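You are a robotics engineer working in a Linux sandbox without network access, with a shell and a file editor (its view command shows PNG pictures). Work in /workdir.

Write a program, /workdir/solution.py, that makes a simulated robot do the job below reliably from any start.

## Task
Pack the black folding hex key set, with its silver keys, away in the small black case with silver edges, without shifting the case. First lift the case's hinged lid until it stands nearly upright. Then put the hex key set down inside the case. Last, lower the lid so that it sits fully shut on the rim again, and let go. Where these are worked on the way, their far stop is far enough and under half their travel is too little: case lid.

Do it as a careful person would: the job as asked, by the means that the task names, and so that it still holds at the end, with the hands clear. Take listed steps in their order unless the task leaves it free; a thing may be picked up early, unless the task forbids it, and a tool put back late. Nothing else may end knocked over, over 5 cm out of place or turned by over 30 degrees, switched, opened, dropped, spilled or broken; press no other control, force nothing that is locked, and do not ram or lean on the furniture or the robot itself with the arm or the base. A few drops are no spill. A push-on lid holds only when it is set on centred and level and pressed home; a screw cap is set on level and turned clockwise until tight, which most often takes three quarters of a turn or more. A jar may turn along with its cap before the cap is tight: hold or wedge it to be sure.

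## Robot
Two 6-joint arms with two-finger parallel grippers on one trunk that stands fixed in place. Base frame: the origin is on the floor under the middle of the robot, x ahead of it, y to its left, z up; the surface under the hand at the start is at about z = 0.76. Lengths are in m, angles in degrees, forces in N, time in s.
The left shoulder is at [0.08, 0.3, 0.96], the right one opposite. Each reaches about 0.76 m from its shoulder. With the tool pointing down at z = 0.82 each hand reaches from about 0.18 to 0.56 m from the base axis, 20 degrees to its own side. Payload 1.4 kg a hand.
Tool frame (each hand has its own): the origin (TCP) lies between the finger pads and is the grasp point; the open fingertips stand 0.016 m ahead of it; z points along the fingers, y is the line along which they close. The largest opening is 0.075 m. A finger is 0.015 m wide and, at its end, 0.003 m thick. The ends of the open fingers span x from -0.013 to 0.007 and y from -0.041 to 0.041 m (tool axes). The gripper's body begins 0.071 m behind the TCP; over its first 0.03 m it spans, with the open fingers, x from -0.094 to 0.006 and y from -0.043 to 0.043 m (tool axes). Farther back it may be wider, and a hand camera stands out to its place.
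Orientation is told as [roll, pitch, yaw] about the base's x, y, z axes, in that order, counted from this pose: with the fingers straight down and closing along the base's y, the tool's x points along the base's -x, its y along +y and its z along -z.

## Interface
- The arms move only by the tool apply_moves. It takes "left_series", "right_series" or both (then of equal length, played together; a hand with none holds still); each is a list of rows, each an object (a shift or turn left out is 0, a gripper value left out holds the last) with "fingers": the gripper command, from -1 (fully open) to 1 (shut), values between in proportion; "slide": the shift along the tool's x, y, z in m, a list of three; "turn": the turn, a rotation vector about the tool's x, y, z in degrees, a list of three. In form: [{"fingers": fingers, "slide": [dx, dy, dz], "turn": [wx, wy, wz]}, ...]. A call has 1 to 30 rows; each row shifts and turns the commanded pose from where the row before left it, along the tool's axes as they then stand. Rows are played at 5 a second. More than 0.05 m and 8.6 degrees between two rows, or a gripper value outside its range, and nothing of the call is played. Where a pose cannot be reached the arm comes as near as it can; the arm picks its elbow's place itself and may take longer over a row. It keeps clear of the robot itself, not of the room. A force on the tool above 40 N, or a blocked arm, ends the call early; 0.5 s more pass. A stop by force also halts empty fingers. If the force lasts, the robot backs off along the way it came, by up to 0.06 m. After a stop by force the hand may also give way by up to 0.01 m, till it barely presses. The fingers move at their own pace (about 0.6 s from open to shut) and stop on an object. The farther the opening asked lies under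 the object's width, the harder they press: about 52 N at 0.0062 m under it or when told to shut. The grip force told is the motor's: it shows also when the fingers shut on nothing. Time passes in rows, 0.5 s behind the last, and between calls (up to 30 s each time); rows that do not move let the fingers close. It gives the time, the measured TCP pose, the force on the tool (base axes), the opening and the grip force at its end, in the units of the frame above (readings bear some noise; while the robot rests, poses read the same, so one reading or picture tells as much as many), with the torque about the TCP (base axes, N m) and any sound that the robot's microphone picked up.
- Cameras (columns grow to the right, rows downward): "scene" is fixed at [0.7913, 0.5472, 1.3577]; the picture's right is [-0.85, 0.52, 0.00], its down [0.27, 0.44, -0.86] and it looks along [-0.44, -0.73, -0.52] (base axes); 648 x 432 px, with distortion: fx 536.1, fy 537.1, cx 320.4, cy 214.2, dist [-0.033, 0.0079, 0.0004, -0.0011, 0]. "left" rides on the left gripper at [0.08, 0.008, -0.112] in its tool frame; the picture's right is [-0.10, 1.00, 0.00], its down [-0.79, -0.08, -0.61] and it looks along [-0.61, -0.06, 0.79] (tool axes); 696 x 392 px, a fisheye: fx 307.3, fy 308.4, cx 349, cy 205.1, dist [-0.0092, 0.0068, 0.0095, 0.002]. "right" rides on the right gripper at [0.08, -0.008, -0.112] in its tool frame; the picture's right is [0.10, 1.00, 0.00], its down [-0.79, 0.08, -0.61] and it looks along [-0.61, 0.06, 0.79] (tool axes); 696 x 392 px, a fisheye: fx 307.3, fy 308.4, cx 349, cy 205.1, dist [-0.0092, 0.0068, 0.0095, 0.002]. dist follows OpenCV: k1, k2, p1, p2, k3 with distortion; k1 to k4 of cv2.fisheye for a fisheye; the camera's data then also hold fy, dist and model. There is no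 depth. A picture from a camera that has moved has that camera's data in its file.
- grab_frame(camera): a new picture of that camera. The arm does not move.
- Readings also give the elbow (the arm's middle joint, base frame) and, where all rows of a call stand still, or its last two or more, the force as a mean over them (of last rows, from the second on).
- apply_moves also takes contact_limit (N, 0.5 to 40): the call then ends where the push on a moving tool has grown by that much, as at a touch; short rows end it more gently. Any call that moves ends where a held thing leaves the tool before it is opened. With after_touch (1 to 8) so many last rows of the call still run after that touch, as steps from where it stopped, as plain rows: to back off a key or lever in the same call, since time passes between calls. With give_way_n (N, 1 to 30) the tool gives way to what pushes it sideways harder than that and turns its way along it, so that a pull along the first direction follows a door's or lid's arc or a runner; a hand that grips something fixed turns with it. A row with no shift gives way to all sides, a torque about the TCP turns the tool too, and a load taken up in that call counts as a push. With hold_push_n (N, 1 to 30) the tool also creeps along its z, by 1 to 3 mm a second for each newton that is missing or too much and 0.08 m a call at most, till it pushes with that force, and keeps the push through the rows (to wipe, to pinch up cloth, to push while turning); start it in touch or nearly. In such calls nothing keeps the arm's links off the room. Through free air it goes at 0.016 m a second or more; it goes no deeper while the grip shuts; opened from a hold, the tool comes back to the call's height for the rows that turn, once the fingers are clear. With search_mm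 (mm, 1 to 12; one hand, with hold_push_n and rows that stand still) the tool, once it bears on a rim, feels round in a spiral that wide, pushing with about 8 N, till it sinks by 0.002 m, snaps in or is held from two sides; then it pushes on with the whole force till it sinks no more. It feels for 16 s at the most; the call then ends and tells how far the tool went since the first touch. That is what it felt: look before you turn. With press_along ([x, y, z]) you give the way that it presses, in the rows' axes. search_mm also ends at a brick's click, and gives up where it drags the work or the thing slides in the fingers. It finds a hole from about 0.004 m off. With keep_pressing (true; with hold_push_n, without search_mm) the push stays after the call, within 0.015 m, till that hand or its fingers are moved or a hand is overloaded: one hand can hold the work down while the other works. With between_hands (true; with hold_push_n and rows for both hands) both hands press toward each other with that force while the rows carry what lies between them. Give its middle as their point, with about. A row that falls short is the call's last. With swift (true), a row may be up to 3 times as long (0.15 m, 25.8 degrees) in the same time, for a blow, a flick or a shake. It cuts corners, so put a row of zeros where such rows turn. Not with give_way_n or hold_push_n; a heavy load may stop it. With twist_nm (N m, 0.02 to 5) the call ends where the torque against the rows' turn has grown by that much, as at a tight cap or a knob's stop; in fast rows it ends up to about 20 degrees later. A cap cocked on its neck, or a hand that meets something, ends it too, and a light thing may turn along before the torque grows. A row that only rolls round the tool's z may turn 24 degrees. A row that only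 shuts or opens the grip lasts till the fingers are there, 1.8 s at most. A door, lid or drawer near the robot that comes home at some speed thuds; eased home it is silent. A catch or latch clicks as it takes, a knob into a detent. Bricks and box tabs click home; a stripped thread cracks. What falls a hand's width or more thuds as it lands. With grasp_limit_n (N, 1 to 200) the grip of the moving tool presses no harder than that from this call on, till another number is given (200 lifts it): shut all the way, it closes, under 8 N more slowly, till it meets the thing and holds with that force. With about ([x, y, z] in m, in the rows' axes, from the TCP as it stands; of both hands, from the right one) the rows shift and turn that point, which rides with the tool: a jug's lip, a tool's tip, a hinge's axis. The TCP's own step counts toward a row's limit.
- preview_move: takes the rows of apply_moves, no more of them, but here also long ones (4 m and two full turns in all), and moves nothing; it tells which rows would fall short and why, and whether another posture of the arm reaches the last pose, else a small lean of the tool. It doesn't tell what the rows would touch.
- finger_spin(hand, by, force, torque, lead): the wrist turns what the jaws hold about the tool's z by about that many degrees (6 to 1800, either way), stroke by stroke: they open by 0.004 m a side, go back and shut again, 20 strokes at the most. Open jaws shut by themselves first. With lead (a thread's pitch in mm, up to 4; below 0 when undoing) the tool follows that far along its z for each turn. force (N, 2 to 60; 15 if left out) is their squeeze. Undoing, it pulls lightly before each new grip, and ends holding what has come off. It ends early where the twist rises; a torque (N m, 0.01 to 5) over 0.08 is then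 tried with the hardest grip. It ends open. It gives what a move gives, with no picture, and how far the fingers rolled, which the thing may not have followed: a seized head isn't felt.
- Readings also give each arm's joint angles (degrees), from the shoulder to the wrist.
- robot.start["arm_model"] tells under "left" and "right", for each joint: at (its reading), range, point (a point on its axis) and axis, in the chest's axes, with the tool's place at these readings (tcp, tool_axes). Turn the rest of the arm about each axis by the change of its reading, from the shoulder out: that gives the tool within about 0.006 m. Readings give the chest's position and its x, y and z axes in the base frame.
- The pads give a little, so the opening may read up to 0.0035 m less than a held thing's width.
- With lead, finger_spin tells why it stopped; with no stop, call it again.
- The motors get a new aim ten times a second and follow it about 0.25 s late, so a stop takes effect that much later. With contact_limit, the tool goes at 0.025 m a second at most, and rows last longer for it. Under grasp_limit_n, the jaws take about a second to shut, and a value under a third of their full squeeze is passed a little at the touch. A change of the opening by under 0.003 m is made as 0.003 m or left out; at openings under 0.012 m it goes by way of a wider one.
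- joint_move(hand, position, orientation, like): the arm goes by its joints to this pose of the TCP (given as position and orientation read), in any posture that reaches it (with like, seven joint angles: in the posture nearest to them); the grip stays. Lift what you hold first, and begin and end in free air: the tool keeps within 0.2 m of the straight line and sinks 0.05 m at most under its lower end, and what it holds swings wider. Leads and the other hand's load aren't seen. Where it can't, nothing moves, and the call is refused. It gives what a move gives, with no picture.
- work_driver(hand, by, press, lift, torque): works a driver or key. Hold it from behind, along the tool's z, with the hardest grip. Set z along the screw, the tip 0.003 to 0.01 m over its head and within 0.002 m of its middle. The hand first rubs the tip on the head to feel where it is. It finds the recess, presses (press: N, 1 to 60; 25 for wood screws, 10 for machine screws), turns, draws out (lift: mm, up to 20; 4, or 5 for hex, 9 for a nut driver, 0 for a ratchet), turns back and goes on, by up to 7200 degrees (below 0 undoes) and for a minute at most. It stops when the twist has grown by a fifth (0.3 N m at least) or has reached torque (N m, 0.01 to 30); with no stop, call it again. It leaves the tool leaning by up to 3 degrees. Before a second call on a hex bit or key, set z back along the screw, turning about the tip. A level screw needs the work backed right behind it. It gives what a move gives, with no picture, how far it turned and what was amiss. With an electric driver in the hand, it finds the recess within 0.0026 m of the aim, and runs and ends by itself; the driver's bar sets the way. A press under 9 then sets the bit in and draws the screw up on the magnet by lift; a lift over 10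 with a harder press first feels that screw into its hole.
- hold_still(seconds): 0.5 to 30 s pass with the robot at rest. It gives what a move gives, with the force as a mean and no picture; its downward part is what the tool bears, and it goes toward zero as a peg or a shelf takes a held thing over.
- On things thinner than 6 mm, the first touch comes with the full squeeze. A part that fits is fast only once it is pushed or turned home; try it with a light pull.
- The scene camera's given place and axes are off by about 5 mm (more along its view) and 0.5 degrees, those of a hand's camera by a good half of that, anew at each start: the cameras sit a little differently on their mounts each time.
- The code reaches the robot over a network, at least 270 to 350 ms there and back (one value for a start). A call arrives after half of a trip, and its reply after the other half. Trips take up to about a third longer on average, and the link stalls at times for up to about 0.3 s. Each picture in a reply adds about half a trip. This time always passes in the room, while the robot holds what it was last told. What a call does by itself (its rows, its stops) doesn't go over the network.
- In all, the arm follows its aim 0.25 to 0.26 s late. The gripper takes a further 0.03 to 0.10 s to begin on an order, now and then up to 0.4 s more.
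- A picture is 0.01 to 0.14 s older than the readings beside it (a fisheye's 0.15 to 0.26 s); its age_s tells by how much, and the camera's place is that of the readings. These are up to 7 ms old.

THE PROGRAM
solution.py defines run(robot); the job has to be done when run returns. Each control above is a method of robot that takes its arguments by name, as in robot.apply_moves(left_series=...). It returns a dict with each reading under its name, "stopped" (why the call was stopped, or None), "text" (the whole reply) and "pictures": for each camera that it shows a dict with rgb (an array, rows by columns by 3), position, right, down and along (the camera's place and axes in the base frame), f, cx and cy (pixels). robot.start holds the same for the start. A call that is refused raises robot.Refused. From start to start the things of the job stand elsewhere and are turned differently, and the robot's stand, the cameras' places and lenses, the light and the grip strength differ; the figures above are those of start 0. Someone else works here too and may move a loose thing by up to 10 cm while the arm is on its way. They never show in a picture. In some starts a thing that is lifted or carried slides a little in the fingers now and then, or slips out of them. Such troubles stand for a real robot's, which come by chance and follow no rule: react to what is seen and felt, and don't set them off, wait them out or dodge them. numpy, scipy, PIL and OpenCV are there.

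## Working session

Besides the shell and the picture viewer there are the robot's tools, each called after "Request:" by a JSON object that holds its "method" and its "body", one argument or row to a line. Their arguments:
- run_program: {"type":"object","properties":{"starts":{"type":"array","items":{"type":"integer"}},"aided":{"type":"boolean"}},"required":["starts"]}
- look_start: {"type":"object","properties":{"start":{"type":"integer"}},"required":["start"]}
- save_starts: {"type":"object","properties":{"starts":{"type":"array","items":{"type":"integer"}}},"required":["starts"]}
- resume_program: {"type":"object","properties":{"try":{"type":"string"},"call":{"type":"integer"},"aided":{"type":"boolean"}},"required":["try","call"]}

Start 0 reads:
time: 0.0
left_position: [0.3979, 0.2976, 0.8867]
left_orientation: [-0.3, -0.3, -0.5]
left_force: [1.5, -0.7, -0.6]
left_wrist_torque: [0.01, -0.01, -0.02]
left_finger_gap: 0.0751
left_finger_force: 0.1
left_joint angles: [0.3, 26.6, 0.0, 93.0, 60.1, 89.7, -0.2]
left_elbow: [0.1981, 0.299, 1.1962]
right_position: [0.3943, -0.3028, 0.8851]
right_orientation: [-0.3, 0.6, -0.1]
right_force: [-0.1, 1.0, -0.1]
right_wrist_torque: [0.0, 0.01, 0.0]
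right_finger_gap: 0.0751
right_finger_force: 0.1
right_joint angles: [-0.3, 26.8, 0.0, 93.3, 60.6, 90.3, -0.2]
right_elbow: [0.199, -0.301, 1.196]
chest position: [-0.0001, 0.0, 0.96]
chest axes: [[1.0, 0.0, 0.0], [0.0, 1.0, 0.0], [0.0, 0.0, 1.0]]
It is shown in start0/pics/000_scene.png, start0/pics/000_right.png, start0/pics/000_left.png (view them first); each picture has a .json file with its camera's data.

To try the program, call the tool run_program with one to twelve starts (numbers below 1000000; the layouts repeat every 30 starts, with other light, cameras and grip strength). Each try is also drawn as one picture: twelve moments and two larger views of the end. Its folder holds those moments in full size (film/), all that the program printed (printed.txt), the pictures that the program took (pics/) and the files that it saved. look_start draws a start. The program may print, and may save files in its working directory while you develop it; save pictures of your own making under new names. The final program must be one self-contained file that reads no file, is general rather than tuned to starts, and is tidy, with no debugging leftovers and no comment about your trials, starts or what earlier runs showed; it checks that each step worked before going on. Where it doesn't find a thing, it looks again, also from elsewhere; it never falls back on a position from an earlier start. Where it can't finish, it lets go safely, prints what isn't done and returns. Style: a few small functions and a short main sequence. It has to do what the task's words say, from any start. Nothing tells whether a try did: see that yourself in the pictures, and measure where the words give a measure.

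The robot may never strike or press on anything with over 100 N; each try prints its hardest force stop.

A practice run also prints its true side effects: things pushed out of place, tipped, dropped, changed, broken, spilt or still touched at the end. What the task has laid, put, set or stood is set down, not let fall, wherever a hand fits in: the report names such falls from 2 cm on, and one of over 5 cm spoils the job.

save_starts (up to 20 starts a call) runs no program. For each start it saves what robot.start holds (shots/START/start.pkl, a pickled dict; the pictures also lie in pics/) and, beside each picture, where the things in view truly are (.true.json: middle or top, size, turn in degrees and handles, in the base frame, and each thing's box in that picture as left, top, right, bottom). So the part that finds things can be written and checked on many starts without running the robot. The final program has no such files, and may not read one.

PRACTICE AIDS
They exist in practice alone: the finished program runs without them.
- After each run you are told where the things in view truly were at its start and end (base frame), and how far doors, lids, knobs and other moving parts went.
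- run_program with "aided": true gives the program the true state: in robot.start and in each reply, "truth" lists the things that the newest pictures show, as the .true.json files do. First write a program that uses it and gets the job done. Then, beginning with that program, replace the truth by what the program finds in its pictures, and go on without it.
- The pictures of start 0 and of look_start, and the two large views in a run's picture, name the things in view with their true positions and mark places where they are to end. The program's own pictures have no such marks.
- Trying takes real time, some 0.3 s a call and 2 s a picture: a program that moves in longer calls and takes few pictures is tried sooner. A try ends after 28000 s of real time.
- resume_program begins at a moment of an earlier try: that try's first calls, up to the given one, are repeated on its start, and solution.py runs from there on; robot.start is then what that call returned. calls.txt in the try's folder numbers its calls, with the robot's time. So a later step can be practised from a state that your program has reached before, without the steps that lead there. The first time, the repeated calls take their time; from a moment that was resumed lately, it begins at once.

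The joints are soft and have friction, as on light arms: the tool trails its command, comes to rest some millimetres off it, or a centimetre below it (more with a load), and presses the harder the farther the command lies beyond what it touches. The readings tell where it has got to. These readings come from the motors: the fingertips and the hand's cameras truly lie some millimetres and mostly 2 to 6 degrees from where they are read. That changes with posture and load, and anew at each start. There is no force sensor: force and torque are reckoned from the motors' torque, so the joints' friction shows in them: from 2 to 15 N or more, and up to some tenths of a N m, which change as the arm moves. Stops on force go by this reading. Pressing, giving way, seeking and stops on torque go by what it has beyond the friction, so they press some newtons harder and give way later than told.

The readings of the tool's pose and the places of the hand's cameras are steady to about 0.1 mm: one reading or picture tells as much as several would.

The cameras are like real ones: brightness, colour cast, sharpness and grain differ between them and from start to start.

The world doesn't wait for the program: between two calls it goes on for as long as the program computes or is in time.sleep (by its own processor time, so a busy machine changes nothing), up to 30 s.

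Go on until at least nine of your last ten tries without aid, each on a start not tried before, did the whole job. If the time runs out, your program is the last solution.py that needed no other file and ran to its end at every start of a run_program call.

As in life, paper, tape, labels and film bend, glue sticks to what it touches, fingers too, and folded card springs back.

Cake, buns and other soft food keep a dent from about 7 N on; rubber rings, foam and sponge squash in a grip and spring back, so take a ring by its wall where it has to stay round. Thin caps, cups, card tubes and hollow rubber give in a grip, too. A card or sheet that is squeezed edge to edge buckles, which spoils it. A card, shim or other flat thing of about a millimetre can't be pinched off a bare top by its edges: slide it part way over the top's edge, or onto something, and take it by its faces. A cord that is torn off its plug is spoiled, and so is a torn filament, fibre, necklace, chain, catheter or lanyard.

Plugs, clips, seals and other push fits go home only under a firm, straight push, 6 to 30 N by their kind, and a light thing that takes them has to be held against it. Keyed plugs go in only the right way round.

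```bash
cd /workdir; ls -laR . | head -50; cat start0/pics/*.json; nproc; free -g; python3 -c "import numpy, scipy, cv2, PIL; print(numpy.__version__, scipy.__version__, cv2.__version__, PIL.__version__)"; pip list 2>/dev/null
```

```text
.:
total 16
drwxr-xr-x  4 agent agent 4096 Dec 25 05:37 .
drwxr-xr-x 22 root  root  4096 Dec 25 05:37 ..
drwxr-xr-x  2 agent agent 4096 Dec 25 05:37 pics
drwxr-xr-x  3 agent agent 4096 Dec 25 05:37 start0

./pics:
total 8
drwxr-xr-x 2 agent agent 4096 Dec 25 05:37 .
drwxr-xr-x 4 agent agent 4096 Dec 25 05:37 ..

./start0:
total 12
drwxr-xr-x 3 agent agent 4096 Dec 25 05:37 .
drwxr-xr-x 4 agent agent 4096 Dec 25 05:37 ..
drwxr-xr-x 2 agent agent 4096 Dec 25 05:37 pics

./start0/pics:
total 1272
drwxr-xr-x 2 agent agent   4096 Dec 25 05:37 .
drwxr-xr-x 3 agent agent   4096 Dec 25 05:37 ..
-rw-r--r-- 1 agent agent    275 Jan  1  1970 000_left.json
-rw-r--r-- 1 agent agent 400348 Jan  1  1970 000_left.png
-rw-r--r-- 1 agent agent    274 Jan  1  1970 000_right.json
-rw-r--r-- 1 agent agent 454100 Jan  1  1970 000_right.png
-rw-r--r-- 1 agent agent    274 Jan  1  1970 000_scene.json
-rw-r--r-- 1 agent agent 422237 Jan  1  1970 000_scene.png
{"position": [0.3173, 0.3065, 0.9987], "right": [0.1061, 0.9944, -0.0055], "down": [0.7828, -0.0801, 0.6171], "along": [0.6132, -0.0697, -0.7868], "f": 307.3, "cx": 349.0, "cy": 205.1, "fy": 308.4, "dist": [-0.0092, 0.0068, 0.0095, 0.002], "model": "fisheye", "age_s": 0.228}{"position": [0.316, -0.3097, 0.9974], "right": [-0.0966, 0.9954, -0.0046], "down": [0.7932, 0.0798, 0.6038], "along": [0.6013, 0.0548, -0.7972], "f": 307.3, "cx": 349.0, "cy": 205.1, "fy": 308.4, "dist": [-0.0092, 0.0068, 0.0095, 0.002], "model": "fisheye", "age_s": 0.248}{"position": [0.7913, 0.5472, 1.3577], "right": [-0.8546, 0.5192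, 0.0], "down": [0.2689, 0.4427, -0.8554], "along": [-0.4442, -0.7311, -0.518], "f": 536.1, "cx": 320.4, "cy": 214.2, "fy": 537.1, "dist": [-0.033, 0.0079, 0.0004, -0.0011, 0], "model": "radial", "age_s": 0.02}2
               total        used        free      shared  buff/cache   available
Mem:               3           0           3           0           0           3
Swap:              0           0           0
2.3.5 1.16.1 4.12.0 12.3.0
```

View /workdir/start0/pics/000_scene.png

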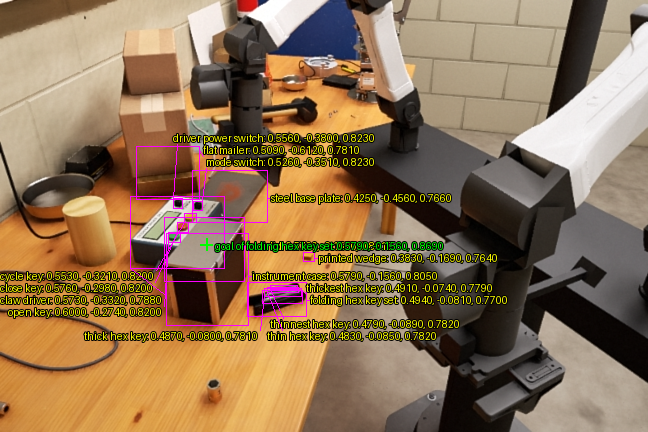

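View /workdir/start0/pics/000_right.png

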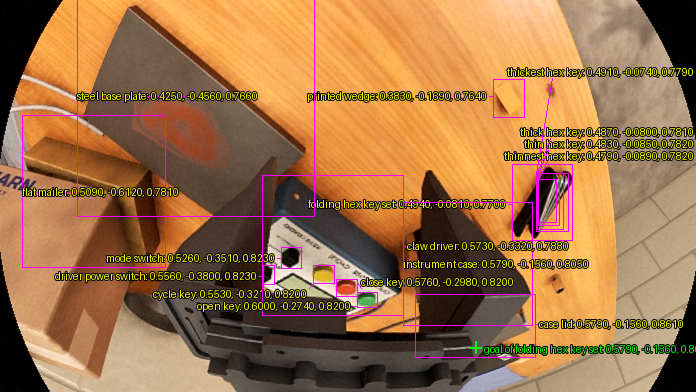

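View /workdir/start0/pics/000_left.png

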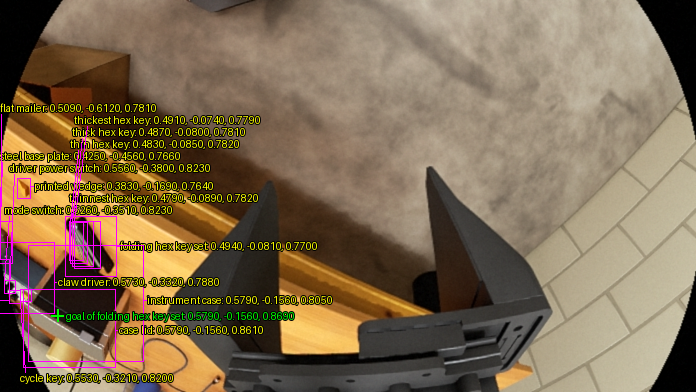

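Request:
{"method": "save_starts", "body": {
  "starts": [0,1,2,3,4,5,6,7,8,9,10,11,12,13,14,15,16,17,18,19]
}}

```text
shots/0: start.pkl, pics/000_scene.true.json, pics/000_right.true.json, pics/000_left.true.json
shots/1: start.pkl, pics/000_scene.true.json, pics/000_right.true.json, pics/000_left.true.json
shots/2: start.pkl, pics/000_scene.true.json, pics/000_right.true.json, pics/000_left.true.json
shots/3: start.pkl, pics/000_scene.true.json, pics/000_right.true.json, pics/000_left.true.json
shots/4: start.pkl, pics/000_scene.true.json, pics/000_right.true.json, pics/000_left.true.json
shots/5: start.pkl, pics/000_scene.true.json, pics/000_right.true.json, pics/000_left.true.json
shots/6: start.pkl, pics/000_scene.true.json, pics/000_right.true.json, pics/000_left.true.json
shots/7: start.pkl, pics/000_scene.true.json, pics/000_right.true.json, pics/000_left.true.json
shots/8: start.pkl, pics/000_scene.true.json, pics/000_right.true.json, pics/000_left.true.json
shots/9: start.pkl, pics/000_scene.true.json, pics/000_right.true.json, pics/000_left.true.json
shots/10: start.pkl, pics/000_scene.true.json, pics/000_right.true.json, pics/000_left.true.json
shots/11: start.pkl, pics/000_scene.true.json, pics/000_right.true.json, pics/000_left.true.json
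shots/12: start.pkl, pics/000_scene.true.json, pics/000_right.true.json, pics/000_left.true.json
shots/13: start.pkl, pics/000_scene.true.json, pics/000_right.true.json, pics/000_left.true.json
shots/14: start.pkl, pics/000_scene.true.json, pics/000_right.true.json, pics/000_left.true.json
shots/15: start.pkl, pics/000_scene.true.json, pics/000_right.true.json, pics/000_left.true.json
shots/16: start.pkl, pics/000_scene.true.json, pics/000_right.true.json, pics/000_left.true.json
shots/17: start.pkl, pics/000_scene.true.json, pics/000_right.true.json, pics/000_left.true.json
shots/18: start.pkl, pics/000_scene.true.json, pics/000_right.true.json, pics/000_left.true.json
shots/19: start.pkl, pics/000_scene.true.json, pics/000_right.true.json, pics/000_left.true.json
```

```bash
cd /workdir; ls -la shots/0 shots/0/pics; cat shots/0/pics/000_scene.true.json; python3 -c "
import pickle
d=pickle.load(open('shots/0/start.pkl','rb'))
for k,v in d.items():
    if k=='pictures':
        for c,p in v.items(): print(c,{a:(b if a!='rgb' else b.shape) for a,b in p.items()})
    else: print(k,repr(v))
"
```

```text
shots/0:
total 2436
drwxr-xr-x  3 agent agent    4096 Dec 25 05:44 .
drwxr-xr-x 22 agent agent    4096 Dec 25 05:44 ..
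drwxr-xr-x  2 agent agent    4096 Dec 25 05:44 pics
-rw-r--r--  1 agent agent 2481759 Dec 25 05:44 start.pkl

shots/0/pics:
total 1264
drwxr-xr-x 2 agent agent   4096 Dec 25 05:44 .
drwxr-xr-x 3 agent agent   4096 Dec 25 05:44 ..
-rw-r--r-- 1 agent agent    275 Jan  1  1970 000_left.json
-rw-r--r-- 1 agent agent 394659 Jan  1  1970 000_left.png
-rw-r--r-- 1 agent agent   3155 Jan  1  1970 000_left.true.json
-rw-r--r-- 1 agent agent    274 Jan  1  1970 000_right.json
-rw-r--r-- 1 agent agent 450157 Jan  1  1970 000_right.png
-rw-r--r-- 1 agent agent   3237 Jan  1  1970 000_right.true.json
-rw-r--r-- 1 agent agent    274 Jan  1  1970 000_scene.json
-rw-r--r-- 1 agent agent 410941 Jan  1  1970 000_scene.png
-rw-r--r-- 1 agent agent   3240 Jan  1  1970 000_scene.true.json
{"time_s": 0.0, "things": [{"name": "case lid", "centre": [0.579, -0.156, 0.861], "handles": [[0.579, -0.099, 0.867]], "moves": "turns", "axis": [0.71, 0.71, 0.0], "pivot": [0.606, -0.183, 0.85], "now": -0.0, "shut_open": [0.0, 88.0], "box": [164, 217, 244, 281]}, {"name": "folding hex key set", "centre": [0.494, -0.081, 0.77], "size": [0.094, 0.031, 0.021], "yaw": 175.0, "tilt": 0, "foot_top_z": [0.76, 0.781], "box": [247, 282, 306, 316]}, {"name": "instrument case", "centre": [0.579, -0.156, 0.805], "size": [0.135, 0.075, 0.09], "yaw": -135.0, "tilt": 0, "foot_top_z": [0.76, 0.849], "box": [166, 233, 248, 325]}, {"name": "mode switch", "centre": [0.526, -0.351, 0.823], "handles": [[0.526, -0.351, 0.825]], "moves": "slides", "axis": [-0.71, -0.71, 0.0], "now": 0.0, "shut_open": [0.0, 0.016], "box": [193, 201, 202, 210]}, {"name": "cycle key", "centre": [0.553, -0.321, 0.82], "moves": "slides", "axis": [0.0, 0.0, -1.0], "now": -0.0, "shut_open": [0.0, 0.003], "box": [184, 213, 196, 222]}, {"name": "printed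 wedge", "centre": [0.383, -0.169, 0.764], "size": [0.026, 0.016, 0.009], "yaw": -135.0, "tilt": 0, "foot_top_z": [0.76, 0.769], "box": [303, 252, 314, 261]}, {"name": "driver power switch", "centre": [0.556, -0.38, 0.823], "handles": [[0.556, -0.38, 0.825]], "moves": "slides", "axis": [-0.71, -0.71, 0.0], "now": 0.0, "shut_open": [0.0, 0.016], "box": [173, 198, 182, 208]}, {"name": "close key", "centre": [0.576, -0.298, 0.82], "moves": "slides", "axis": [0.0, 0.0, -1.0], "now": -0.0, "shut_open": [0.0, 0.003], "box": [177, 222, 188, 232]}, {"name": "steel base plate", "centre": [0.425, -0.456, 0.766], "size": [0.2, 0.13, 0.012], "yaw": -135.0, "tilt": 0, "foot_top_z": [0.76, 0.772], "box": [192, 170, 267, 222]}, {"name": "claw driver", "centre": [0.573, -0.332, 0.788], "size": [0.17, 0.11, 0.056], "yaw": -135.0, "tilt": 0, "foot_top_z": [0.76, 0.816], "box": [130, 196, 224, 268]}, {"name": "open key", "centre": [0.6, -0.274, 0.82], "moves": "slides", "axis": [0.0, 0.0, -1.0], "now": -0.0, "shut_open": [0.0, 0.003], "box": [168, 232, 180, 242]}, {"name": "thinnest hex key", "centre": [0.479, -0.089, 0.782], "handles": [[0.493, -0.09, 0.787]], "moves": "turns", "axis": [-0.08, -1.0, 0.0], "pivot": [0.457, -0.087, 0.771], "now": 17.0, "shut_open": [0.0, 180.0], "box": [270, 285, 297, 289]}, {"name": "thin hex key", "centre": [0.483, -0.085, 0.782], "handles": [[0.498, -0.086, 0.786]], "moves": "turns", "axis": [-0.08, -1.0, 0.0], "pivot": [0.458, -0.083, 0.771], "now": 13.0, "shut_open": [0.0, 180.0], "box": [267, 287, 298, 292]}, {"name": "thick hex key", "centre": [0.487, -0.08, 0.781], "handles": [[0.504, -0.081, 0.784]], "moves": "turns", "axis": [-0.08, -1.0, 0.0], "pivot": [0.458, -0.078, 0.771], "now": 9.0, "shut_open": [0.0, 180.0], "box": [264, 288, 301, 296]}, {"name":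 "thickest hex key", "centre": [0.491, -0.074, 0.779], "handles": [[0.511, -0.075, 0.781]], "moves": "turns", "axis": [-0.08, -1.0, 0.0], "pivot": [0.458, -0.071, 0.771], "now": 3.8, "shut_open": [0.0, 180.0], "box": [262, 290, 302, 303]}, {"name": "flat mailer", "centre": [0.509, -0.612, 0.781], "size": [0.17, 0.13, 0.042], "yaw": -107.0, "tilt": 0, "foot_top_z": [0.76, 0.802], "box": [136, 146, 199, 199]}]}stopped None
text 'time: 0.0\nleft_position: [0.3979, 0.2976, 0.8867]\nleft_orientation: [-0.3, -0.3, -0.5]\nleft_force: [1.5, -0.7, -0.6]\nleft_wrist_torque: [0.01, -0.01, -0.02]\nleft_finger_gap: 0.0751\nleft_finger_force: 0.1\nleft_joint angles: [0.3, 26.6, 0.0, 93.0, 60.1, 89.7, -0.2]\nleft_elbow: [0.1981, 0.299, 1.1962]\nright_position: [0.3943, -0.3028, 0.8851]\nright_orientation: [-0.3, 0.6, -0.1]\nright_force: [-0.1, 1.0, -0.1]\nright_wrist_torque: [0.0, 0.01, 0.0]\nright_finger_gap: 0.0751\nright_finger_force: 0.1\nright_joint angles: [-0.3, 26.8, 0.0, 93.3, 60.6, 90.3, -0.2]\nright_elbow: [0.199, -0.301, 1.196]\nchest position: [-0.0001, 0.0, 0.96]\nchest axes: [[1.0, 0.0, 0.0], [0.0, 1.0, 0.0], [0.0, 0.0, 1.0]]'
time 0.0
left_position [0.3979, 0.2976, 0.8867]
left_orientation [-0.3, -0.3, -0.5]
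left_force [1.5, -0.7, -0.6]
left_wrist_torque [0.01, -0.01, -0.02]
left_finger_gap 0.0751
left_finger_force 0.1
left_joint angles [0.3, 26.6, 0.0, 93.0, 60.1, 89.7, -0.2]
left_elbow [0.1981, 0.299, 1.1962]
right_position [0.3943, -0.3028, 0.8851]
right_orientation [-0.3, 0.6, -0.1]
right_force [-0.1, 1.0, -0.1]
right_wrist_torque [0.0, 0.01, 0.0]
right_finger_gap 0.0751
right_finger_force 0.1
right_joint angles [-0.3, 26.8, 0.0, 93.3, 60.6, 90.3, -0.2]
right_elbow [0.199, -0.301, 1.196]
chest position [-0.0001, 0.0, 0.96]
chest axes [[1.0, 0.0, 0.0], [0.0, 1.0, 0.0], [0.0, 0.0, 1.0]]
scene {'position': array([0.7913, 0.5472, 1.3577]), 'right': array([-0.8546,  0.5192,  0.    ]), 'down': array([ 0.2689,  0.4427, -0.8554]), 'along': array([-0.4442, -0.7311, -0.518 ]), 'f': 536.1, 'cx': 320.4, 'cy': 214.2, 'fy': 537.1, 'dist': array([-0.033 ,  0.0079,  0.0004, -0.0011,  0.    ]), 'model': 'radial', 'age_s': 0.02, 'rgb': (432, 648, 3)}
right {'position': array([ 0.316 , -0.3097,  0.9974]), 'right': array([-0.0966,  0.9954, -0.0046]), 'down': array([0.7932, 0.0798, 0.6038]), 'along': array([ 0.6013,  0.0548, -0.7972]), 'f': 307.3, 'cx': 349.0, 'cy': 205.1, 'fy': 308.4, 'dist': array([-0.0092,  0.0068,  0.0095,  0.002 ]), 'model': 'fisheye', 'age_s': 0.248, 'rgb': (392, 696, 3)}
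left {'position': array([0.3173, 0.3065, 0.9987]), 'right': array([ 0.1061,  0.9944, -0.0055]), 'down': array([ 0.7828, -0.0801,  0.6171]), 'along': array([ 0.6132, -0.0697, -0.7868]), 'f': 307.3, 'cx': 349.0, 'cy': 205.1, 'fy': 308.4, 'dist': array([-0.0092,  0.0068,  0.0095,  0.002 ]), 'model': 'fisheye', 'age_s': 0.228, 'rgb': (392, 696, 3)}
arm_model {'left': {'at': [0.28, 26.59, 0.0, 93.01, 60.11, 89.69, -0.24], 'range': [[-148.0, 173.0], [-88.0, 118.0], [0.0, 0.0], [2.0, 175.0], [-88.0, 88.0], [2.0, 178.0], [-118.0, 118.0]], 'point': [[0.06, 0.3, -0.0409], [0.08, 0.2999, 0.0], [0.08, 0.2999, 0.0], [0.1982, 0.2993, 0.2361], [0.4408, 0.2981, 0.1673], [0.4807, 0.2979, 0.0935], [0.4414, 0.2979, 0.058]], 'axis': [[0.0, 0.0, -1.0], [0.0049, 1.0, 0.0], [0.0, 0.0, 0.0], [0.0049, 1.0, 0.0], [0.0049, 1.0, 0.0], [1.0, -0.0049, 0.0051], [-0.0051, 0.0054, 1.0]], 'slides': [False, False, False, False, False, False, False], 'tcp': [0.3981, 0.2976, -0.0733], 'tool_axes': [[-0.9999, 0.0091, -0.0051], [0.0092, 0.9999, -0.0054], [0.0051, -0.0054, -1.0]]}, 'right': {'at': [-0.3, 26.77, 0.0, 93.3, 60.55, 90.26, -0.22], 'range': [[-148.0, 173.0], [-88.0, 118.0], [0.0, 0.0], [2.0, 175.0], [-88.0, 88.0], [2.0, 178.0], [-118.0, 118.0]], 'point': [[0.06, -0.3, -0.0409], [0.08, -0.3001, 0.0], [0.08, -0.3001, 0.0], [0.1989, -0.3007, 0.2357], [0.441, -0.3019, 0.1649], [0.4797, -0.3022, 0.0905], [0.4398, -0.3021, 0.0556]], 'axis': [[0.0, 0.0, 1.0], [0.0052, 1.0, 0.0], [0.0, 0.0, 0.0], [0.0052, 1.0, 0.0], [0.0052, 1.0, 0.0], [-0.9999, 0.0052, 0.0108], [-0.0108, -0.0045, -0.9999]], 'slides': [False, False, False, False, False, False, False], 'tcp': [0.3944, -0.3027, -0.0749], 'tool_axes': [[-0.9999, 0.0014, 0.0108], [0.0013, 1.0, -0.0045], [-0.0108, -0.0045, -0.9999]]}}
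```

Request:
{"method": "save_starts", "body": {
  "starts": [20,21,22,23,24,25,26,27,28,29]
}}

```text
shots/20: start.pkl, pics/000_scene.true.json, pics/000_right.true.json, pics/000_left.true.json
shots/21: start.pkl, pics/000_scene.true.json, pics/000_right.true.json, pics/000_left.true.json
shots/22: start.pkl, pics/000_scene.true.json, pics/000_right.true.json, pics/000_left.true.json
shots/23: start.pkl, pics/000_scene.true.json, pics/000_right.true.json, pics/000_left.true.json
shots/24: start.pkl, pics/000_scene.true.json, pics/000_right.true.json, pics/000_left.true.json
shots/25: start.pkl, pics/000_scene.true.json, pics/000_right.true.json, pics/000_left.true.json
shots/26: start.pkl, pics/000_scene.true.json, pics/000_right.true.json, pics/000_left.true.json
shots/27: start.pkl, pics/000_scene.true.json, pics/000_right.true.json, pics/000_left.true.json
shots/28: start.pkl, pics/000_scene.true.json, pics/000_right.true.json, pics/000_left.true.json
shots/29: start.pkl, pics/000_scene.true.json, pics/000_right.true.json, pics/000_left.true.json
```

```bash
cd /workdir; mkdir -p dev viz; cat > dev/common.py <<'E'
import pickle, json, numpy as np, cv2, glob
def load(s):
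    d=pickle.load(open(f'/workdir/shots/{s}/start.pkl','rb'))
    T={}
    for c in ['scene','left','right']:
        for t in json.load(open(f'/workdir/shots/{s}/pics/000_{c}.true.json'))['things']:
            T.setdefault(t['name'],dict(t)); T[t['name']]['box_'+c]=t['box']
    return d,T
E
python3 - <<'E'
import sys; sys.path.insert(0,'dev')
from common import *
for s in range(30):
    d,T=load(s)
    c=T.get('instrument case');h=T.get('folding hex key set');l=T.get('case lid')
    print(s,'case',c['centre'],c['size'],c['yaw'],'| hex',h['centre'],h['size'],h['yaw'],'| lid',l['centre'],l['handles'],l['axis'],l['pivot'],l['shut_open'])
print()
for s in range(30):
    d,T=load(s)
    print(s,np.round(d['pictures']['scene']['position'],2),np.round(d['pictures']['scene']['along'],2),d['pictures']['scene']['f'],d['pictures']['scene']['rgb'].shape,d['pictures']['left']['f'],d['left_position'],d['right_position'],d['chest position'], [n for n in T if 'hex' not in n and 'case' not in n])
E
```

```text
Traceback (most recent call last):
  File "<stdin>", line 4, in <module>
  File "/workdir/dev/common.py", line 7, in load
    T.setdefault(t['name'],dict(t)); T[t['name']]['box_'+c]=t['box']
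                                                            ~^^^^^^^
KeyError: 'box'
```

```bash
cd /workdir; python3 - <<'E'
import sys; sys.path.insert(0,'dev')
from common import *
for k in range(5):
    ims=[]
    for s in range(k*6,k*6+6):
        d,T=load(s)
        im=d['pictures']['scene']['rgb'][:,:,::-1].copy()
        cv2.putText(im,str(s),(5,25),0,1,(0,255,0),2)
        ims.append(cv2.resize(im,(648,432)))
    cv2.imwrite(f'viz/scene{k}.png',np.vstack([np.hstack(ims[:3]),np.hstack(ims[3:])]))
E
```

```text
Traceback (most recent call last):
  File "<stdin>", line 6, in <module>
  File "/workdir/dev/common.py", line 7, in load
    T.setdefault(t['name'],dict(t)); T[t['name']]['box_'+c]=t['box']
                                                            ~^^^^^^^
KeyError: 'box'
```

```bash
cd /workdir; sed -i "s/=t\['box'\]/=t.get('box')/" dev/common.py
python3 - <<'E'
import sys; sys.path.insert(0,'dev')
from common import *
for s in range(30):
    d,T=load(s)
    c=T.get('instrument case');h=T.get('folding hex key set');l=T.get('case lid')
    print(s,'case',c['centre'],c['size'],c['yaw'],'| hex',h['centre'],h['size'],h['yaw'],'| lid',l['centre'],l['handles'],l['axis'],l['pivot'],l['shut_open'])
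print()
for s in range(30):
    d,T=load(s)
    print(s,np.round(d['pictures']['scene']['position'],2),np.round(d['pictures']['scene']['along'],2),d['pictures']['scene']['f'],d['pictures']['scene']['rgb'].shape,d['pictures']['left']['f'],d['left_position'],d['right_position'],d['chest position'], [n for n in T if 'hex' not in n and 'case' not in n])
for k in range(5):
    ims=[]
    for s in range(k*6,k*6+6):
        d,T=load(s)
        im=d['pictures']['scene']['rgb'][:,:,::-1].copy()
        cv2.putText(im,str(s),(5,25),0,1,(0,255,0),2)
        ims.append(cv2.resize(im,(648,432)))
    cv2.imwrite(f'viz/scene{k}.png',np.vstack([np.hstack(ims[:3]),np.hstack(ims[3:])]))
E
```

```text
0 case [0.579, -0.156, 0.805] [0.135, 0.075, 0.09] -135.0 | hex [0.494, -0.081, 0.77] [0.094, 0.031, 0.021] 175.0 | lid [0.579, -0.156, 0.861] [[0.579, -0.099, 0.867]] [0.71, 0.71, 0.0] [0.606, -0.183, 0.85] [0.0, 88.0]
1 case [0.375, -0.174, 0.805] [0.135, 0.075, 0.09] 135.0 | hex [0.46, -0.081, 0.77] [0.094, 0.031, 0.021] -125.0 | lid [0.375, -0.174, 0.861] [[0.432, -0.173, 0.867]] [0.71, -0.7, 0.0] [0.348, -0.201, 0.85] [0.0, 88.0]
2 case [0.641, -0.069, 0.805] [0.135, 0.075, 0.09] 47.0 | hex [0.443, -0.042, 0.77] [0.094, 0.031, 0.021] -1.0 | lid [0.641, -0.07, 0.861] [[0.643, -0.126, 0.867]] [-0.68, -0.73, 0.0] [0.613, -0.044, 0.85] [0.0, 88.0]
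3 case [0.565, -0.101, 0.805] [0.135, 0.075, 0.09] -90.0 | hex [0.348, -0.106, 0.77] [0.094, 0.031, 0.021] 48.0 | lid [0.565, -0.101, 0.861] [[0.524, -0.061, 0.867]] [-0.01, 1.0, 0.0] [0.602, -0.101, 0.85] [0.0, 88.0]
4 case [0.608, -0.055, 0.805] [0.135, 0.075, 0.09] -127.0 | hex [0.611, 0.184, 0.77] [0.094, 0.031, 0.021] 64.0 | lid [0.608, -0.055, 0.861] [[0.599, 0.001, 0.867]] [0.6, 0.8, 0.0] [0.638, -0.078, 0.85] [0.0, 88.0]
5 case [0.366, -0.173, 0.805] [0.135, 0.075, 0.09] 32.0 | hex [0.274, -0.051, 0.77] [0.094, 0.031, 0.021] -145.0 | lid [0.366, -0.174, 0.861] [[0.353, -0.229, 0.867]] [-0.85, -0.53, 0.0] [0.346, -0.141, 0.85] [0.0, 88.0]
6 case [0.503, -0.211, 0.805] [0.135, 0.075, 0.09] -139.0 | hex [0.537, -0.052, 0.77] [0.094, 0.031, 0.021] -21.0 | lid [0.503, -0.211, 0.861] [[0.507, -0.155, 0.867]] [0.76, 0.65, 0.0] [0.527, -0.24, 0.85] [0.0, 88.0]
7 case [0.672, 0.057, 0.805] [0.135, 0.075, 0.09] -54.0 | hex [0.46, 0.1, 0.77] [0.094, 0.031, 0.021] -162.0 | lid [0.672, 0.057, 0.861] [[0.616, 0.066, 0.867]] [-0.59, 0.81, 0.0] [0.703, 0.079, 0.85] [0.0, 88.0]
8 case [0.728, 0.059, 0.805] [0.135, 0.075, 0.09] 93.0 | hex [0.554, -0.016, 0.77] [0.094, 0.031, 0.021] 95.0 | lid [0.728, 0.059, 0.861] [[0.77, 0.021, 0.867]] [0.05, -1.0, 0.0] [0.69, 0.057, 0.85] [0.0, 88.0]
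9 case [0.611, -0.161, 0.805] [0.135, 0.075, 0.09] 67.0 | hex [0.663, 0.037, 0.77] [0.094, 0.031, 0.021] -45.0 | lid [0.611, -0.161, 0.861] [[0.633, -0.214, 0.867]] [-0.38, -0.92, 0.0] [0.576, -0.147, 0.85] [0.0, 88.0]
10 case [0.606, -0.124, 0.805] [0.135, 0.075, 0.09] 71.0 | hex [0.474, -0.072, 0.77] [0.094, 0.031, 0.021] -57.0 | lid [0.606, -0.124, 0.861] [[0.632, -0.175, 0.867]] [-0.32, -0.95, 0.0] [0.57, -0.112, 0.85] [0.0, 88.0]
11 case [0.708, 0.054, 0.805] [0.135, 0.075, 0.09] -146.0 | hex [0.53, 0.107, 0.77] [0.094, 0.031, 0.021] -9.0 | lid [0.708, 0.055, 0.861] [[0.719, 0.11, 0.867]] [0.83, 0.55, 0.0] [0.729, 0.023, 0.85] [0.0, 88.0]
12 case [0.392, -0.253, 0.805] [0.135, 0.075, 0.09] -135.0 | hex [0.381, -0.124, 0.77] [0.094, 0.031, 0.021] -163.0 | lid [0.392, -0.253, 0.861] [[0.391, -0.196, 0.867]] [0.71, 0.71, 0.0] [0.418, -0.28, 0.85] [0.0, 88.0]
13 case [0.589, -0.03, 0.805] [0.135, 0.075, 0.09] -30.0 | hex [0.61, 0.122, 0.77] [0.094, 0.031, 0.021] -18.0 | lid [0.589, -0.03, 0.861] [[0.534, -0.046, 0.867]] [-0.87, 0.5, 0.0] [0.608, 0.002, 0.85] [0.0, 88.0]
14 case [0.649, 0.075, 0.805] [0.135, 0.075, 0.09] -71.0 | hex [0.665, 0.285, 0.77] [0.094, 0.031, 0.021] 20.0 | lid [0.649, 0.075, 0.861] [[0.598, 0.099, 0.867]] [-0.33, 0.94, 0.0] [0.685, 0.087, 0.85] [0.0, 88.0]
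15 case [0.678, 0.177, 0.805] [0.135, 0.075, 0.09] 177.0 | hex [0.559, 0.034, 0.77] [0.094, 0.031, 0.021] 23.0 | lid [0.678, 0.178, 0.861] [[0.72, 0.216, 0.867]] [1.0, -0.06, 0.0] [0.676, 0.14, 0.85] [0.0, 88.0]
16 case [0.442, -0.029, 0.805] [0.135, 0.075, 0.09] -71.0 | hex [0.308, -0.088, 0.77] [0.094, 0.031, 0.021] -167.0 | lid [0.442, -0.029, 0.861] [[0.391, -0.004, 0.867]] [-0.32, 0.95, 0.0] [0.477, -0.017, 0.85] [0.0, 88.0]
17 case [0.706, 0.033, 0.805] [0.135, 0.075, 0.09] -102.0 | hex [0.602, 0.121, 0.77] [0.094, 0.031, 0.021] -87.0 | lid [0.706, 0.033, 0.861] [[0.675, 0.081, 0.867]] [0.21, 0.98, 0.0] [0.743, 0.025, 0.85] [0.0, 88.0]
18 case [0.532, 0.017, 0.805] [0.135, 0.075, 0.09] 72.0 | hex [0.391, -0.057, 0.77] [0.094, 0.031, 0.021] -123.0 | lid [0.532, 0.017, 0.861] [[0.558, -0.033, 0.867]] [-0.3, -0.95, 0.0] [0.496, 0.028, 0.85] [0.0, 88.0]
19 case [0.601, -0.072, 0.805] [0.135, 0.075, 0.09] 28.0 | hex [0.398, -0.009, 0.77] [0.094, 0.031, 0.021] 1.0 | lid [0.601, -0.072, 0.861] [[0.584, -0.127, 0.867]] [-0.89, -0.46, 0.0] [0.584, -0.039, 0.85] [0.0, 88.0]
20 case [0.682, 0.117, 0.805] [0.135, 0.075, 0.09] 62.0 | hex [0.501, 0.076, 0.77] [0.094, 0.031, 0.021] 6.0 | lid [0.682, 0.116, 0.861] [[0.699, 0.062, 0.867]] [-0.48, -0.88, 0.0] [0.649, 0.135, 0.85] [0.0, 88.0]
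21 case [0.466, -0.168, 0.805] [0.135, 0.075, 0.09] -142.0 | hex [0.513, 0.016, 0.77] [0.094, 0.031, 0.021] 157.0 | lid [0.466, -0.167, 0.861] [[0.473, -0.111, 0.867]] [0.79, 0.61, 0.0] [0.489, -0.197, 0.85] [0.0, 88.0]
22 case [0.431, -0.157, 0.805] [0.135, 0.075, 0.09] -149.0 | hex [0.513, -0.045, 0.77] [0.094, 0.031, 0.021] 46.0 | lid [0.431, -0.157, 0.861] [[0.445, -0.102, 0.867]] [0.86, 0.51, 0.0] [0.45, -0.189, 0.85] [0.0, 88.0]
23 case [0.73, 0.079, 0.805] [0.135, 0.075, 0.09] 60.0 | hex [0.653, 0.165, 0.77] [0.094, 0.031, 0.021] 42.0 | lid [0.73, 0.079, 0.861] [[0.745, 0.024, 0.867]] [-0.5, -0.87, 0.0] [0.697, 0.098, 0.85] [0.0, 88.0]
24 case [0.636, 0.032, 0.805] [0.135, 0.075, 0.09] 175.0 | hex [0.711, 0.146, 0.77] [0.094, 0.031, 0.021] 177.0 | lid [0.636, 0.032, 0.861] [[0.679, 0.068, 0.867]] [1.0, -0.1, 0.0] [0.632, -0.006, 0.85] [0.0, 88.0]
25 case [0.65, 0.025, 0.805] [0.135, 0.075, 0.09] 89.0 | hex [0.503, -0.042, 0.77] [0.094, 0.031, 0.021] -147.0 | lid [0.65, 0.025, 0.861] [[0.689, -0.016, 0.867]] [-0.02, -1.0, 0.0] [0.612, 0.026, 0.85] [0.0, 88.0]
26 case [0.512, -0.1, 0.805] [0.135, 0.075, 0.09] 162.0 | hex [0.364, -0.172, 0.77] [0.094, 0.031, 0.021] -138.0 | lid [0.512, -0.1, 0.861] [[0.562, -0.074, 0.867]] [0.95, -0.3, 0.0] [0.501, -0.136, 0.85] [0.0, 88.0]
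27 case [0.605, -0.075, 0.805] [0.135, 0.075, 0.09] 136.0 | hex [0.443, -0.013, 0.77] [0.094, 0.031, 0.021] 59.0 | lid [0.606, -0.075, 0.861] [[0.662, -0.074, 0.867]] [0.72, -0.69, 0.0] [0.579, -0.102, 0.85] [0.0, 88.0]
28 case [0.677, 0.029, 0.805] [0.135, 0.075, 0.09] 39.0 | hex [0.718, 0.211, 0.77] [0.094, 0.031, 0.021] -73.0 | lid [0.677, 0.029, 0.861] [[0.671, -0.028, 0.867]] [-0.77, -0.63, 0.0] [0.653, 0.058, 0.85] [0.0, 88.0]
29 case [0.37, -0.176, 0.805] [0.135, 0.075, 0.09] 53.0 | hex [0.436, 0.012, 0.77] [0.094, 0.031, 0.021] 6.0 | lid [0.37, -0.176, 0.861] [[0.378, -0.232, 0.867]] [-0.61, -0.8, 0.0] [0.34, -0.153, 0.85] [0.0, 88.0]

0 [0.79 0.55 1.36] [-0.44 -0.73 -0.52] 536.1 (432, 648, 3) 307.3 [0.3979, 0.2976, 0.8867] [0.3943, -0.3028, 0.8851] [-0.0001, 0.0, 0.96] ['mode switch', 'cycle key', 'printed wedge', 'driver power switch', 'close key', 'steel base plate', 'claw driver', 'open key', 'flat mailer']
1 [0.23 0.42 1.6 ] [ 0.07 -0.56 -0.83] 395.1 (432, 648, 3) 307.3 [0.3935, 0.2996, 0.8917] [0.3982, -0.2996, 0.8858] [0.0, 0.0001, 0.96] ['mode switch', 'cycle key', 'driver power switch', 'close key', 'claw driver', 'open key', 'steel base plate', 'wooden test cylinder', 'printed wedge']
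2 [ 0.81 -0.42  1.52] [-0.44  0.49 -0.75] 567.4 (432, 648, 3) 307.3 [0.3974, 0.303, 0.8854] [0.3992, -0.2996, 0.8845] [-0.0001, -0.0, 0.9601] ['mode switch', 'cycle key', 'driver power switch', 'close key', 'claw driver', 'steel base plate', 'open key', 'printed wedge', 'wooden test cylinder']
3 [0.12 0.37 1.6 ] [ 0.31 -0.62 -0.72] 567.4 (432, 648, 3) 307.3 [0.3981, 0.3003, 0.885] [0.3972, -0.3002, 0.8843] [-0.0, 0.0, 0.9599] ['cycle key', 'close key', 'mode switch', 'open key', 'claw driver', 'driver power switch', 'printed wedge', 'steel base plate', 'wooden test cylinder']
4 [ 0.65 -0.39  1.62] [-0.19  0.51 -0.84] 567.4 (432, 648, 3) 307.3 [0.3936, 0.3009, 0.8897] [0.3988, -0.3007, 0.8849] [0.0001, -0.0002, 0.9602] ['mode switch', 'cycle key', 'close key', 'claw driver', 'open key', 'printed wedge', 'steel base plate', 'wooden test cylinder', 'flat mailer']
5 [0.91 0.15 1.47] [-0.78 -0.28 -0.56] 567.4 (432, 648, 3) 307.3 [0.3975, 0.2979, 0.8856] [0.3962, -0.3001, 0.8845] [0.0001, 0.0, 0.96] ['mode switch', 'cycle key', 'driver power switch', 'close key', 'claw driver', 'open key', 'steel base plate', 'wooden test cylinder', 'printed wedge', 'socket', 'flat mailer']
6 [0.78 0.32 1.58] [-0.42 -0.52 -0.75] 567.4 (432, 648, 3) 307.3 [0.3974, 0.2994, 0.8861] [0.3971, -0.2979, 0.8848] [0.0001, -0.0001, 0.96] ['cycle key', 'close key', 'mode switch', 'open key', 'printed wedge', 'claw driver', 'driver power switch', 'steel base plate', 'wooden test cylinder']
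7 [1.27 0.16 1.72] [-0.71 -0.11 -0.7 ] 567.4 (432, 648, 3) 307.3 [0.3983, 0.3001, 0.8848] [0.3975, -0.2999, 0.883] [0.0, 0.0001, 0.9598] ['mode switch', 'cycle key', 'driver power switch', 'close key', 'claw driver', 'open key', 'steel base plate', 'wooden test cylinder', 'printed wedge']
8 [0.8  0.54 1.48] [-0.33 -0.64 -0.69] 567.4 (432, 648, 3) 307.3 [0.3965, 0.3007, 0.8855] [0.3934, -0.3017, 0.8843] [-0.0001, 0.0001, 0.96] ['cycle key', 'close key', 'mode switch', 'open key', 'printed wedge', 'claw driver', 'driver power switch', 'steel base plate', 'wooden test cylinder']
9 [ 1.1  -0.    1.41] [-0.78 -0.12 -0.62] 496.9 (432, 648, 3) 307.3 [0.3969, 0.2978, 0.8854] [0.3967, -0.3024, 0.8846] [0.0001, -0.0001, 0.9601] ['mode switch', 'cycle key', 'close key', 'printed wedge', 'driver power switch', 'open key', 'claw driver', 'steel base plate', 'wooden test cylinder', 'flat mailer', 'socket', 'driver mains cord']
10 [ 0.58 -0.47  1.62] [-0.15  0.47 -0.87] 567.4 (432, 648, 3) 307.3 [0.3974, 0.2994, 0.8858] [0.3968, -0.3024, 0.8846] [-0.0, 0.0, 0.9601] ['cycle key', 'close key', 'printed wedge', 'open key', 'claw driver', 'steel base plate', 'wooden test cylinder', 'flat mailer', 'socket']
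11 [ 0.02 -0.61  1.86] [ 0.39  0.52 -0.76] 567.4 (432, 648, 3) 307.3 [0.3978, 0.3012, 0.8858] [0.3987, -0.3003, 0.8847] [-0.0, -0.0001, 0.9602] ['mode switch', 'cycle key', 'close key', 'driver power switch', 'claw driver', 'open key', 'printed wedge', 'steel base plate', 'wooden test cylinder']
12 [ 1.01 -0.    1.43] [-0.82 -0.18 -0.54] 567.4 (432, 648, 3) 307.3 [0.3975, 0.2989, 0.8854] [0.3066, -0.3016, 0.8844] [0.0001, 0.0002, 0.96] ['mode switch', 'printed wedge', 'cycle key', 'close key', 'driver power switch', 'claw driver', 'open key', 'steel base plate', 'wooden test cylinder']
13 [0.45 0.49 1.59] [ 0.01 -0.59 -0.81] 567.4 (432, 648, 3) 307.3 [0.3984, 0.298, 0.8858] [0.3964, -0.2996, 0.8846] [-0.0001, 0.0001, 0.9599] ['mode switch', 'cycle key', 'close key', 'claw driver', 'open key', 'printed wedge', 'steel base plate', 'wooden test cylinder', 'flat mailer']
14 [ 0.49 -0.42  1.66] [ 0.03  0.63 -0.78] 567.4 (432, 648, 3) 307.3 [0.398, 0.2999, 0.8854] [0.3975, -0.3005, 0.8845] [0.0, 0.0, 0.96] ['mode switch', 'cycle key', 'driver power switch', 'close key', 'claw driver', 'open key', 'steel base plate', 'wooden test cylinder', 'printed wedge', 'flat mailer', 'driver mains cord']
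15 [0.87 0.46 1.58] [-0.38 -0.46 -0.8 ] 559.7 (432, 648, 3) 307.3 [0.3964, 0.3038, 0.8902] [0.3949, -0.2997, 0.8845] [0.0, -0.0001, 0.96] ['mode switch', 'cycle key', 'close key', 'driver power switch', 'claw driver', 'open key', 'printed wedge', 'steel base plate', 'wooden test cylinder', 'flat mailer']
16 [0.14 0.39 1.6 ] [ 0.2  -0.59 -0.78] 567.4 (432, 648, 3) 307.3 [0.395, 0.3005, 0.8872] [0.3942, -0.3004, 0.8851] [0.0001, -0.0001, 0.96] ['cycle key', 'close key', 'mode switch', 'open key', 'driver power switch', 'claw driver', 'wooden test cylinder', 'steel base plate', 'printed wedge']
17 [ 0.11 -0.44  1.55] [ 0.43  0.55 -0.72] 440.6 (432, 648, 3) 307.3 [0.3987, 0.303, 0.8856] [0.3977, -0.3004, 0.8848] [-0.0002, -0.0001, 0.9599] ['mode switch', 'cycle key', 'close key', 'printed wedge', 'open key', 'driver power switch', 'claw driver', 'steel base plate', 'wooden test cylinder']
18 [0.66 0.47 1.51] [-0.33 -0.6  -0.73] 567.4 (432, 648, 3) 307.3 [0.3978, 0.3005, 0.8853] [0.3973, -0.2997, 0.8844] [0.0001, 0.0001, 0.9601] ['cycle key', 'close key', 'mode switch', 'open key', 'driver power switch', 'claw driver', 'wooden test cylinder', 'steel base plate', 'printed wedge']
19 [0.34 0.47 1.58] [ 0.04 -0.57 -0.82] 446.1 (432, 648, 3) 307.3 [0.3976, 0.3028, 0.8851] [0.397, -0.3027, 0.8846] [-0.0002, 0.0001, 0.9601] ['mode switch', 'cycle key', 'close key', 'claw driver', 'open key', 'steel base plate', 'printed wedge', 'wooden test cylinder', 'flat mailer']
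20 [1.03 0.28 1.5 ] [-0.64 -0.29 -0.71] 535.3 (432, 648, 3) 307.3 [0.3973, 0.2988, 0.8858] [0.3974, -0.3003, 0.8847] [0.0, -0.0, 0.96] ['mode switch', 'cycle key', 'driver power switch', 'close key', 'claw driver', 'open key', 'steel base plate', 'wooden test cylinder', 'printed wedge']
21 [0.83 0.72 1.7 ] [-0.37 -0.67 -0.64] 567.4 (432, 648, 3) 307.3 [0.3973, 0.3004, 0.8856] [0.3976, -0.3009, 0.8847] [-0.0001, -0.0001, 0.9599] ['mode switch', 'cycle key', 'close key', 'printed wedge', 'open key', 'driver power switch', 'claw driver', 'steel base plate', 'wooden test cylinder']
22 [ 0.89 -0.24  1.5 ] [-0.68  0.24 -0.69] 567.4 (432, 648, 3) 307.3 [0.398, 0.303, 0.8855] [0.3966, -0.3003, 0.8843] [0.0, -0.0001, 0.9599] ['mode switch', 'cycle key', 'close key', 'driver power switch', 'claw driver', 'open key', 'printed wedge', 'steel base plate', 'wooden test cylinder']
23 [0.62 0.54 1.6 ] [-0.05 -0.57 -0.82] 567.4 (432, 648, 3) 307.3 [0.3973, 0.2996, 0.885] [0.3972, -0.303, 0.8846] [0.0001, 0.0002, 0.9598] ['mode switch', 'cycle key', 'close key', 'driver power switch', 'claw driver', 'open key', 'steel base plate', 'printed wedge', 'wooden test cylinder']
24 [1.16 0.16 1.38] [-0.81 -0.08 -0.58] 516.1 (432, 648, 3) 307.3 [0.3976, 0.3002, 0.8852] [0.3984, -0.3027, 0.8844] [-0.0001, 0.0, 0.9601] ['mode switch', 'cycle key', 'close key', 'printed wedge', 'driver power switch', 'open key', 'claw driver', 'steel base plate', 'wooden test cylinder']
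25 [0.24 0.69 1.85] [ 0.18 -0.56 -0.81] 567.4 (432, 648, 3) 307.3 [0.3995, 0.3027, 0.8843] [0.3971, -0.3009, 0.8837] [0.0001, 0.0001, 0.96] ['mode switch', 'cycle key', 'printed wedge', 'driver power switch', 'close key', 'steel base plate', 'claw driver', 'open key', 'wooden test cylinder']
26 [0.56 0.52 1.51] [-0.23 -0.74 -0.63] 567.4 (432, 648, 3) 307.3 [0.3973, 0.2973, 0.8853] [0.3976, -0.2997, 0.8845] [0.0001, 0.0, 0.96] ['mode switch', 'cycle key', 'close key', 'driver power switch', 'claw driver', 'open key', 'printed wedge', 'steel base plate', 'wooden test cylinder']
27 [0.73 0.49 1.49] [-0.35 -0.68 -0.65] 567.4 (432, 648, 3) 307.3 [0.399, 0.3029, 0.8854] [0.3965, -0.303, 0.8847] [0.0, 0.0003, 0.9599] ['mode switch', 'cycle key', 'close key', 'driver power switch', 'claw driver', 'open key', 'steel base plate', 'printed wedge', 'wooden test cylinder']
28 [1.19 0.06 1.39] [-0.81 -0.05 -0.58] 523.1 (432, 648, 3) 307.3 [0.3983, 0.3013, 0.8854] [0.3983, -0.2998, 0.8844] [0.0, -0.0001, 0.9599] ['mode switch', 'cycle key', 'close key', 'printed wedge', 'open key', 'driver power switch', 'claw driver', 'steel base plate', 'wooden test cylinder']
29 [0.92 0.2  1.5 ] [-0.71 -0.32 -0.63] 554.4 (432, 648, 3) 307.3 [0.3987, 0.3019, 0.8859] [0.3979, -0.2989, 0.8843] [0.0, -0.0001, 0.96] ['mode switch', 'cycle key', 'driver power switch', 'close key', 'claw driver', 'open key', 'steel base plate', 'wooden test cylinder', 'printed wedge', 'socket', 'driver mains cord', 'flat mailer']
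```

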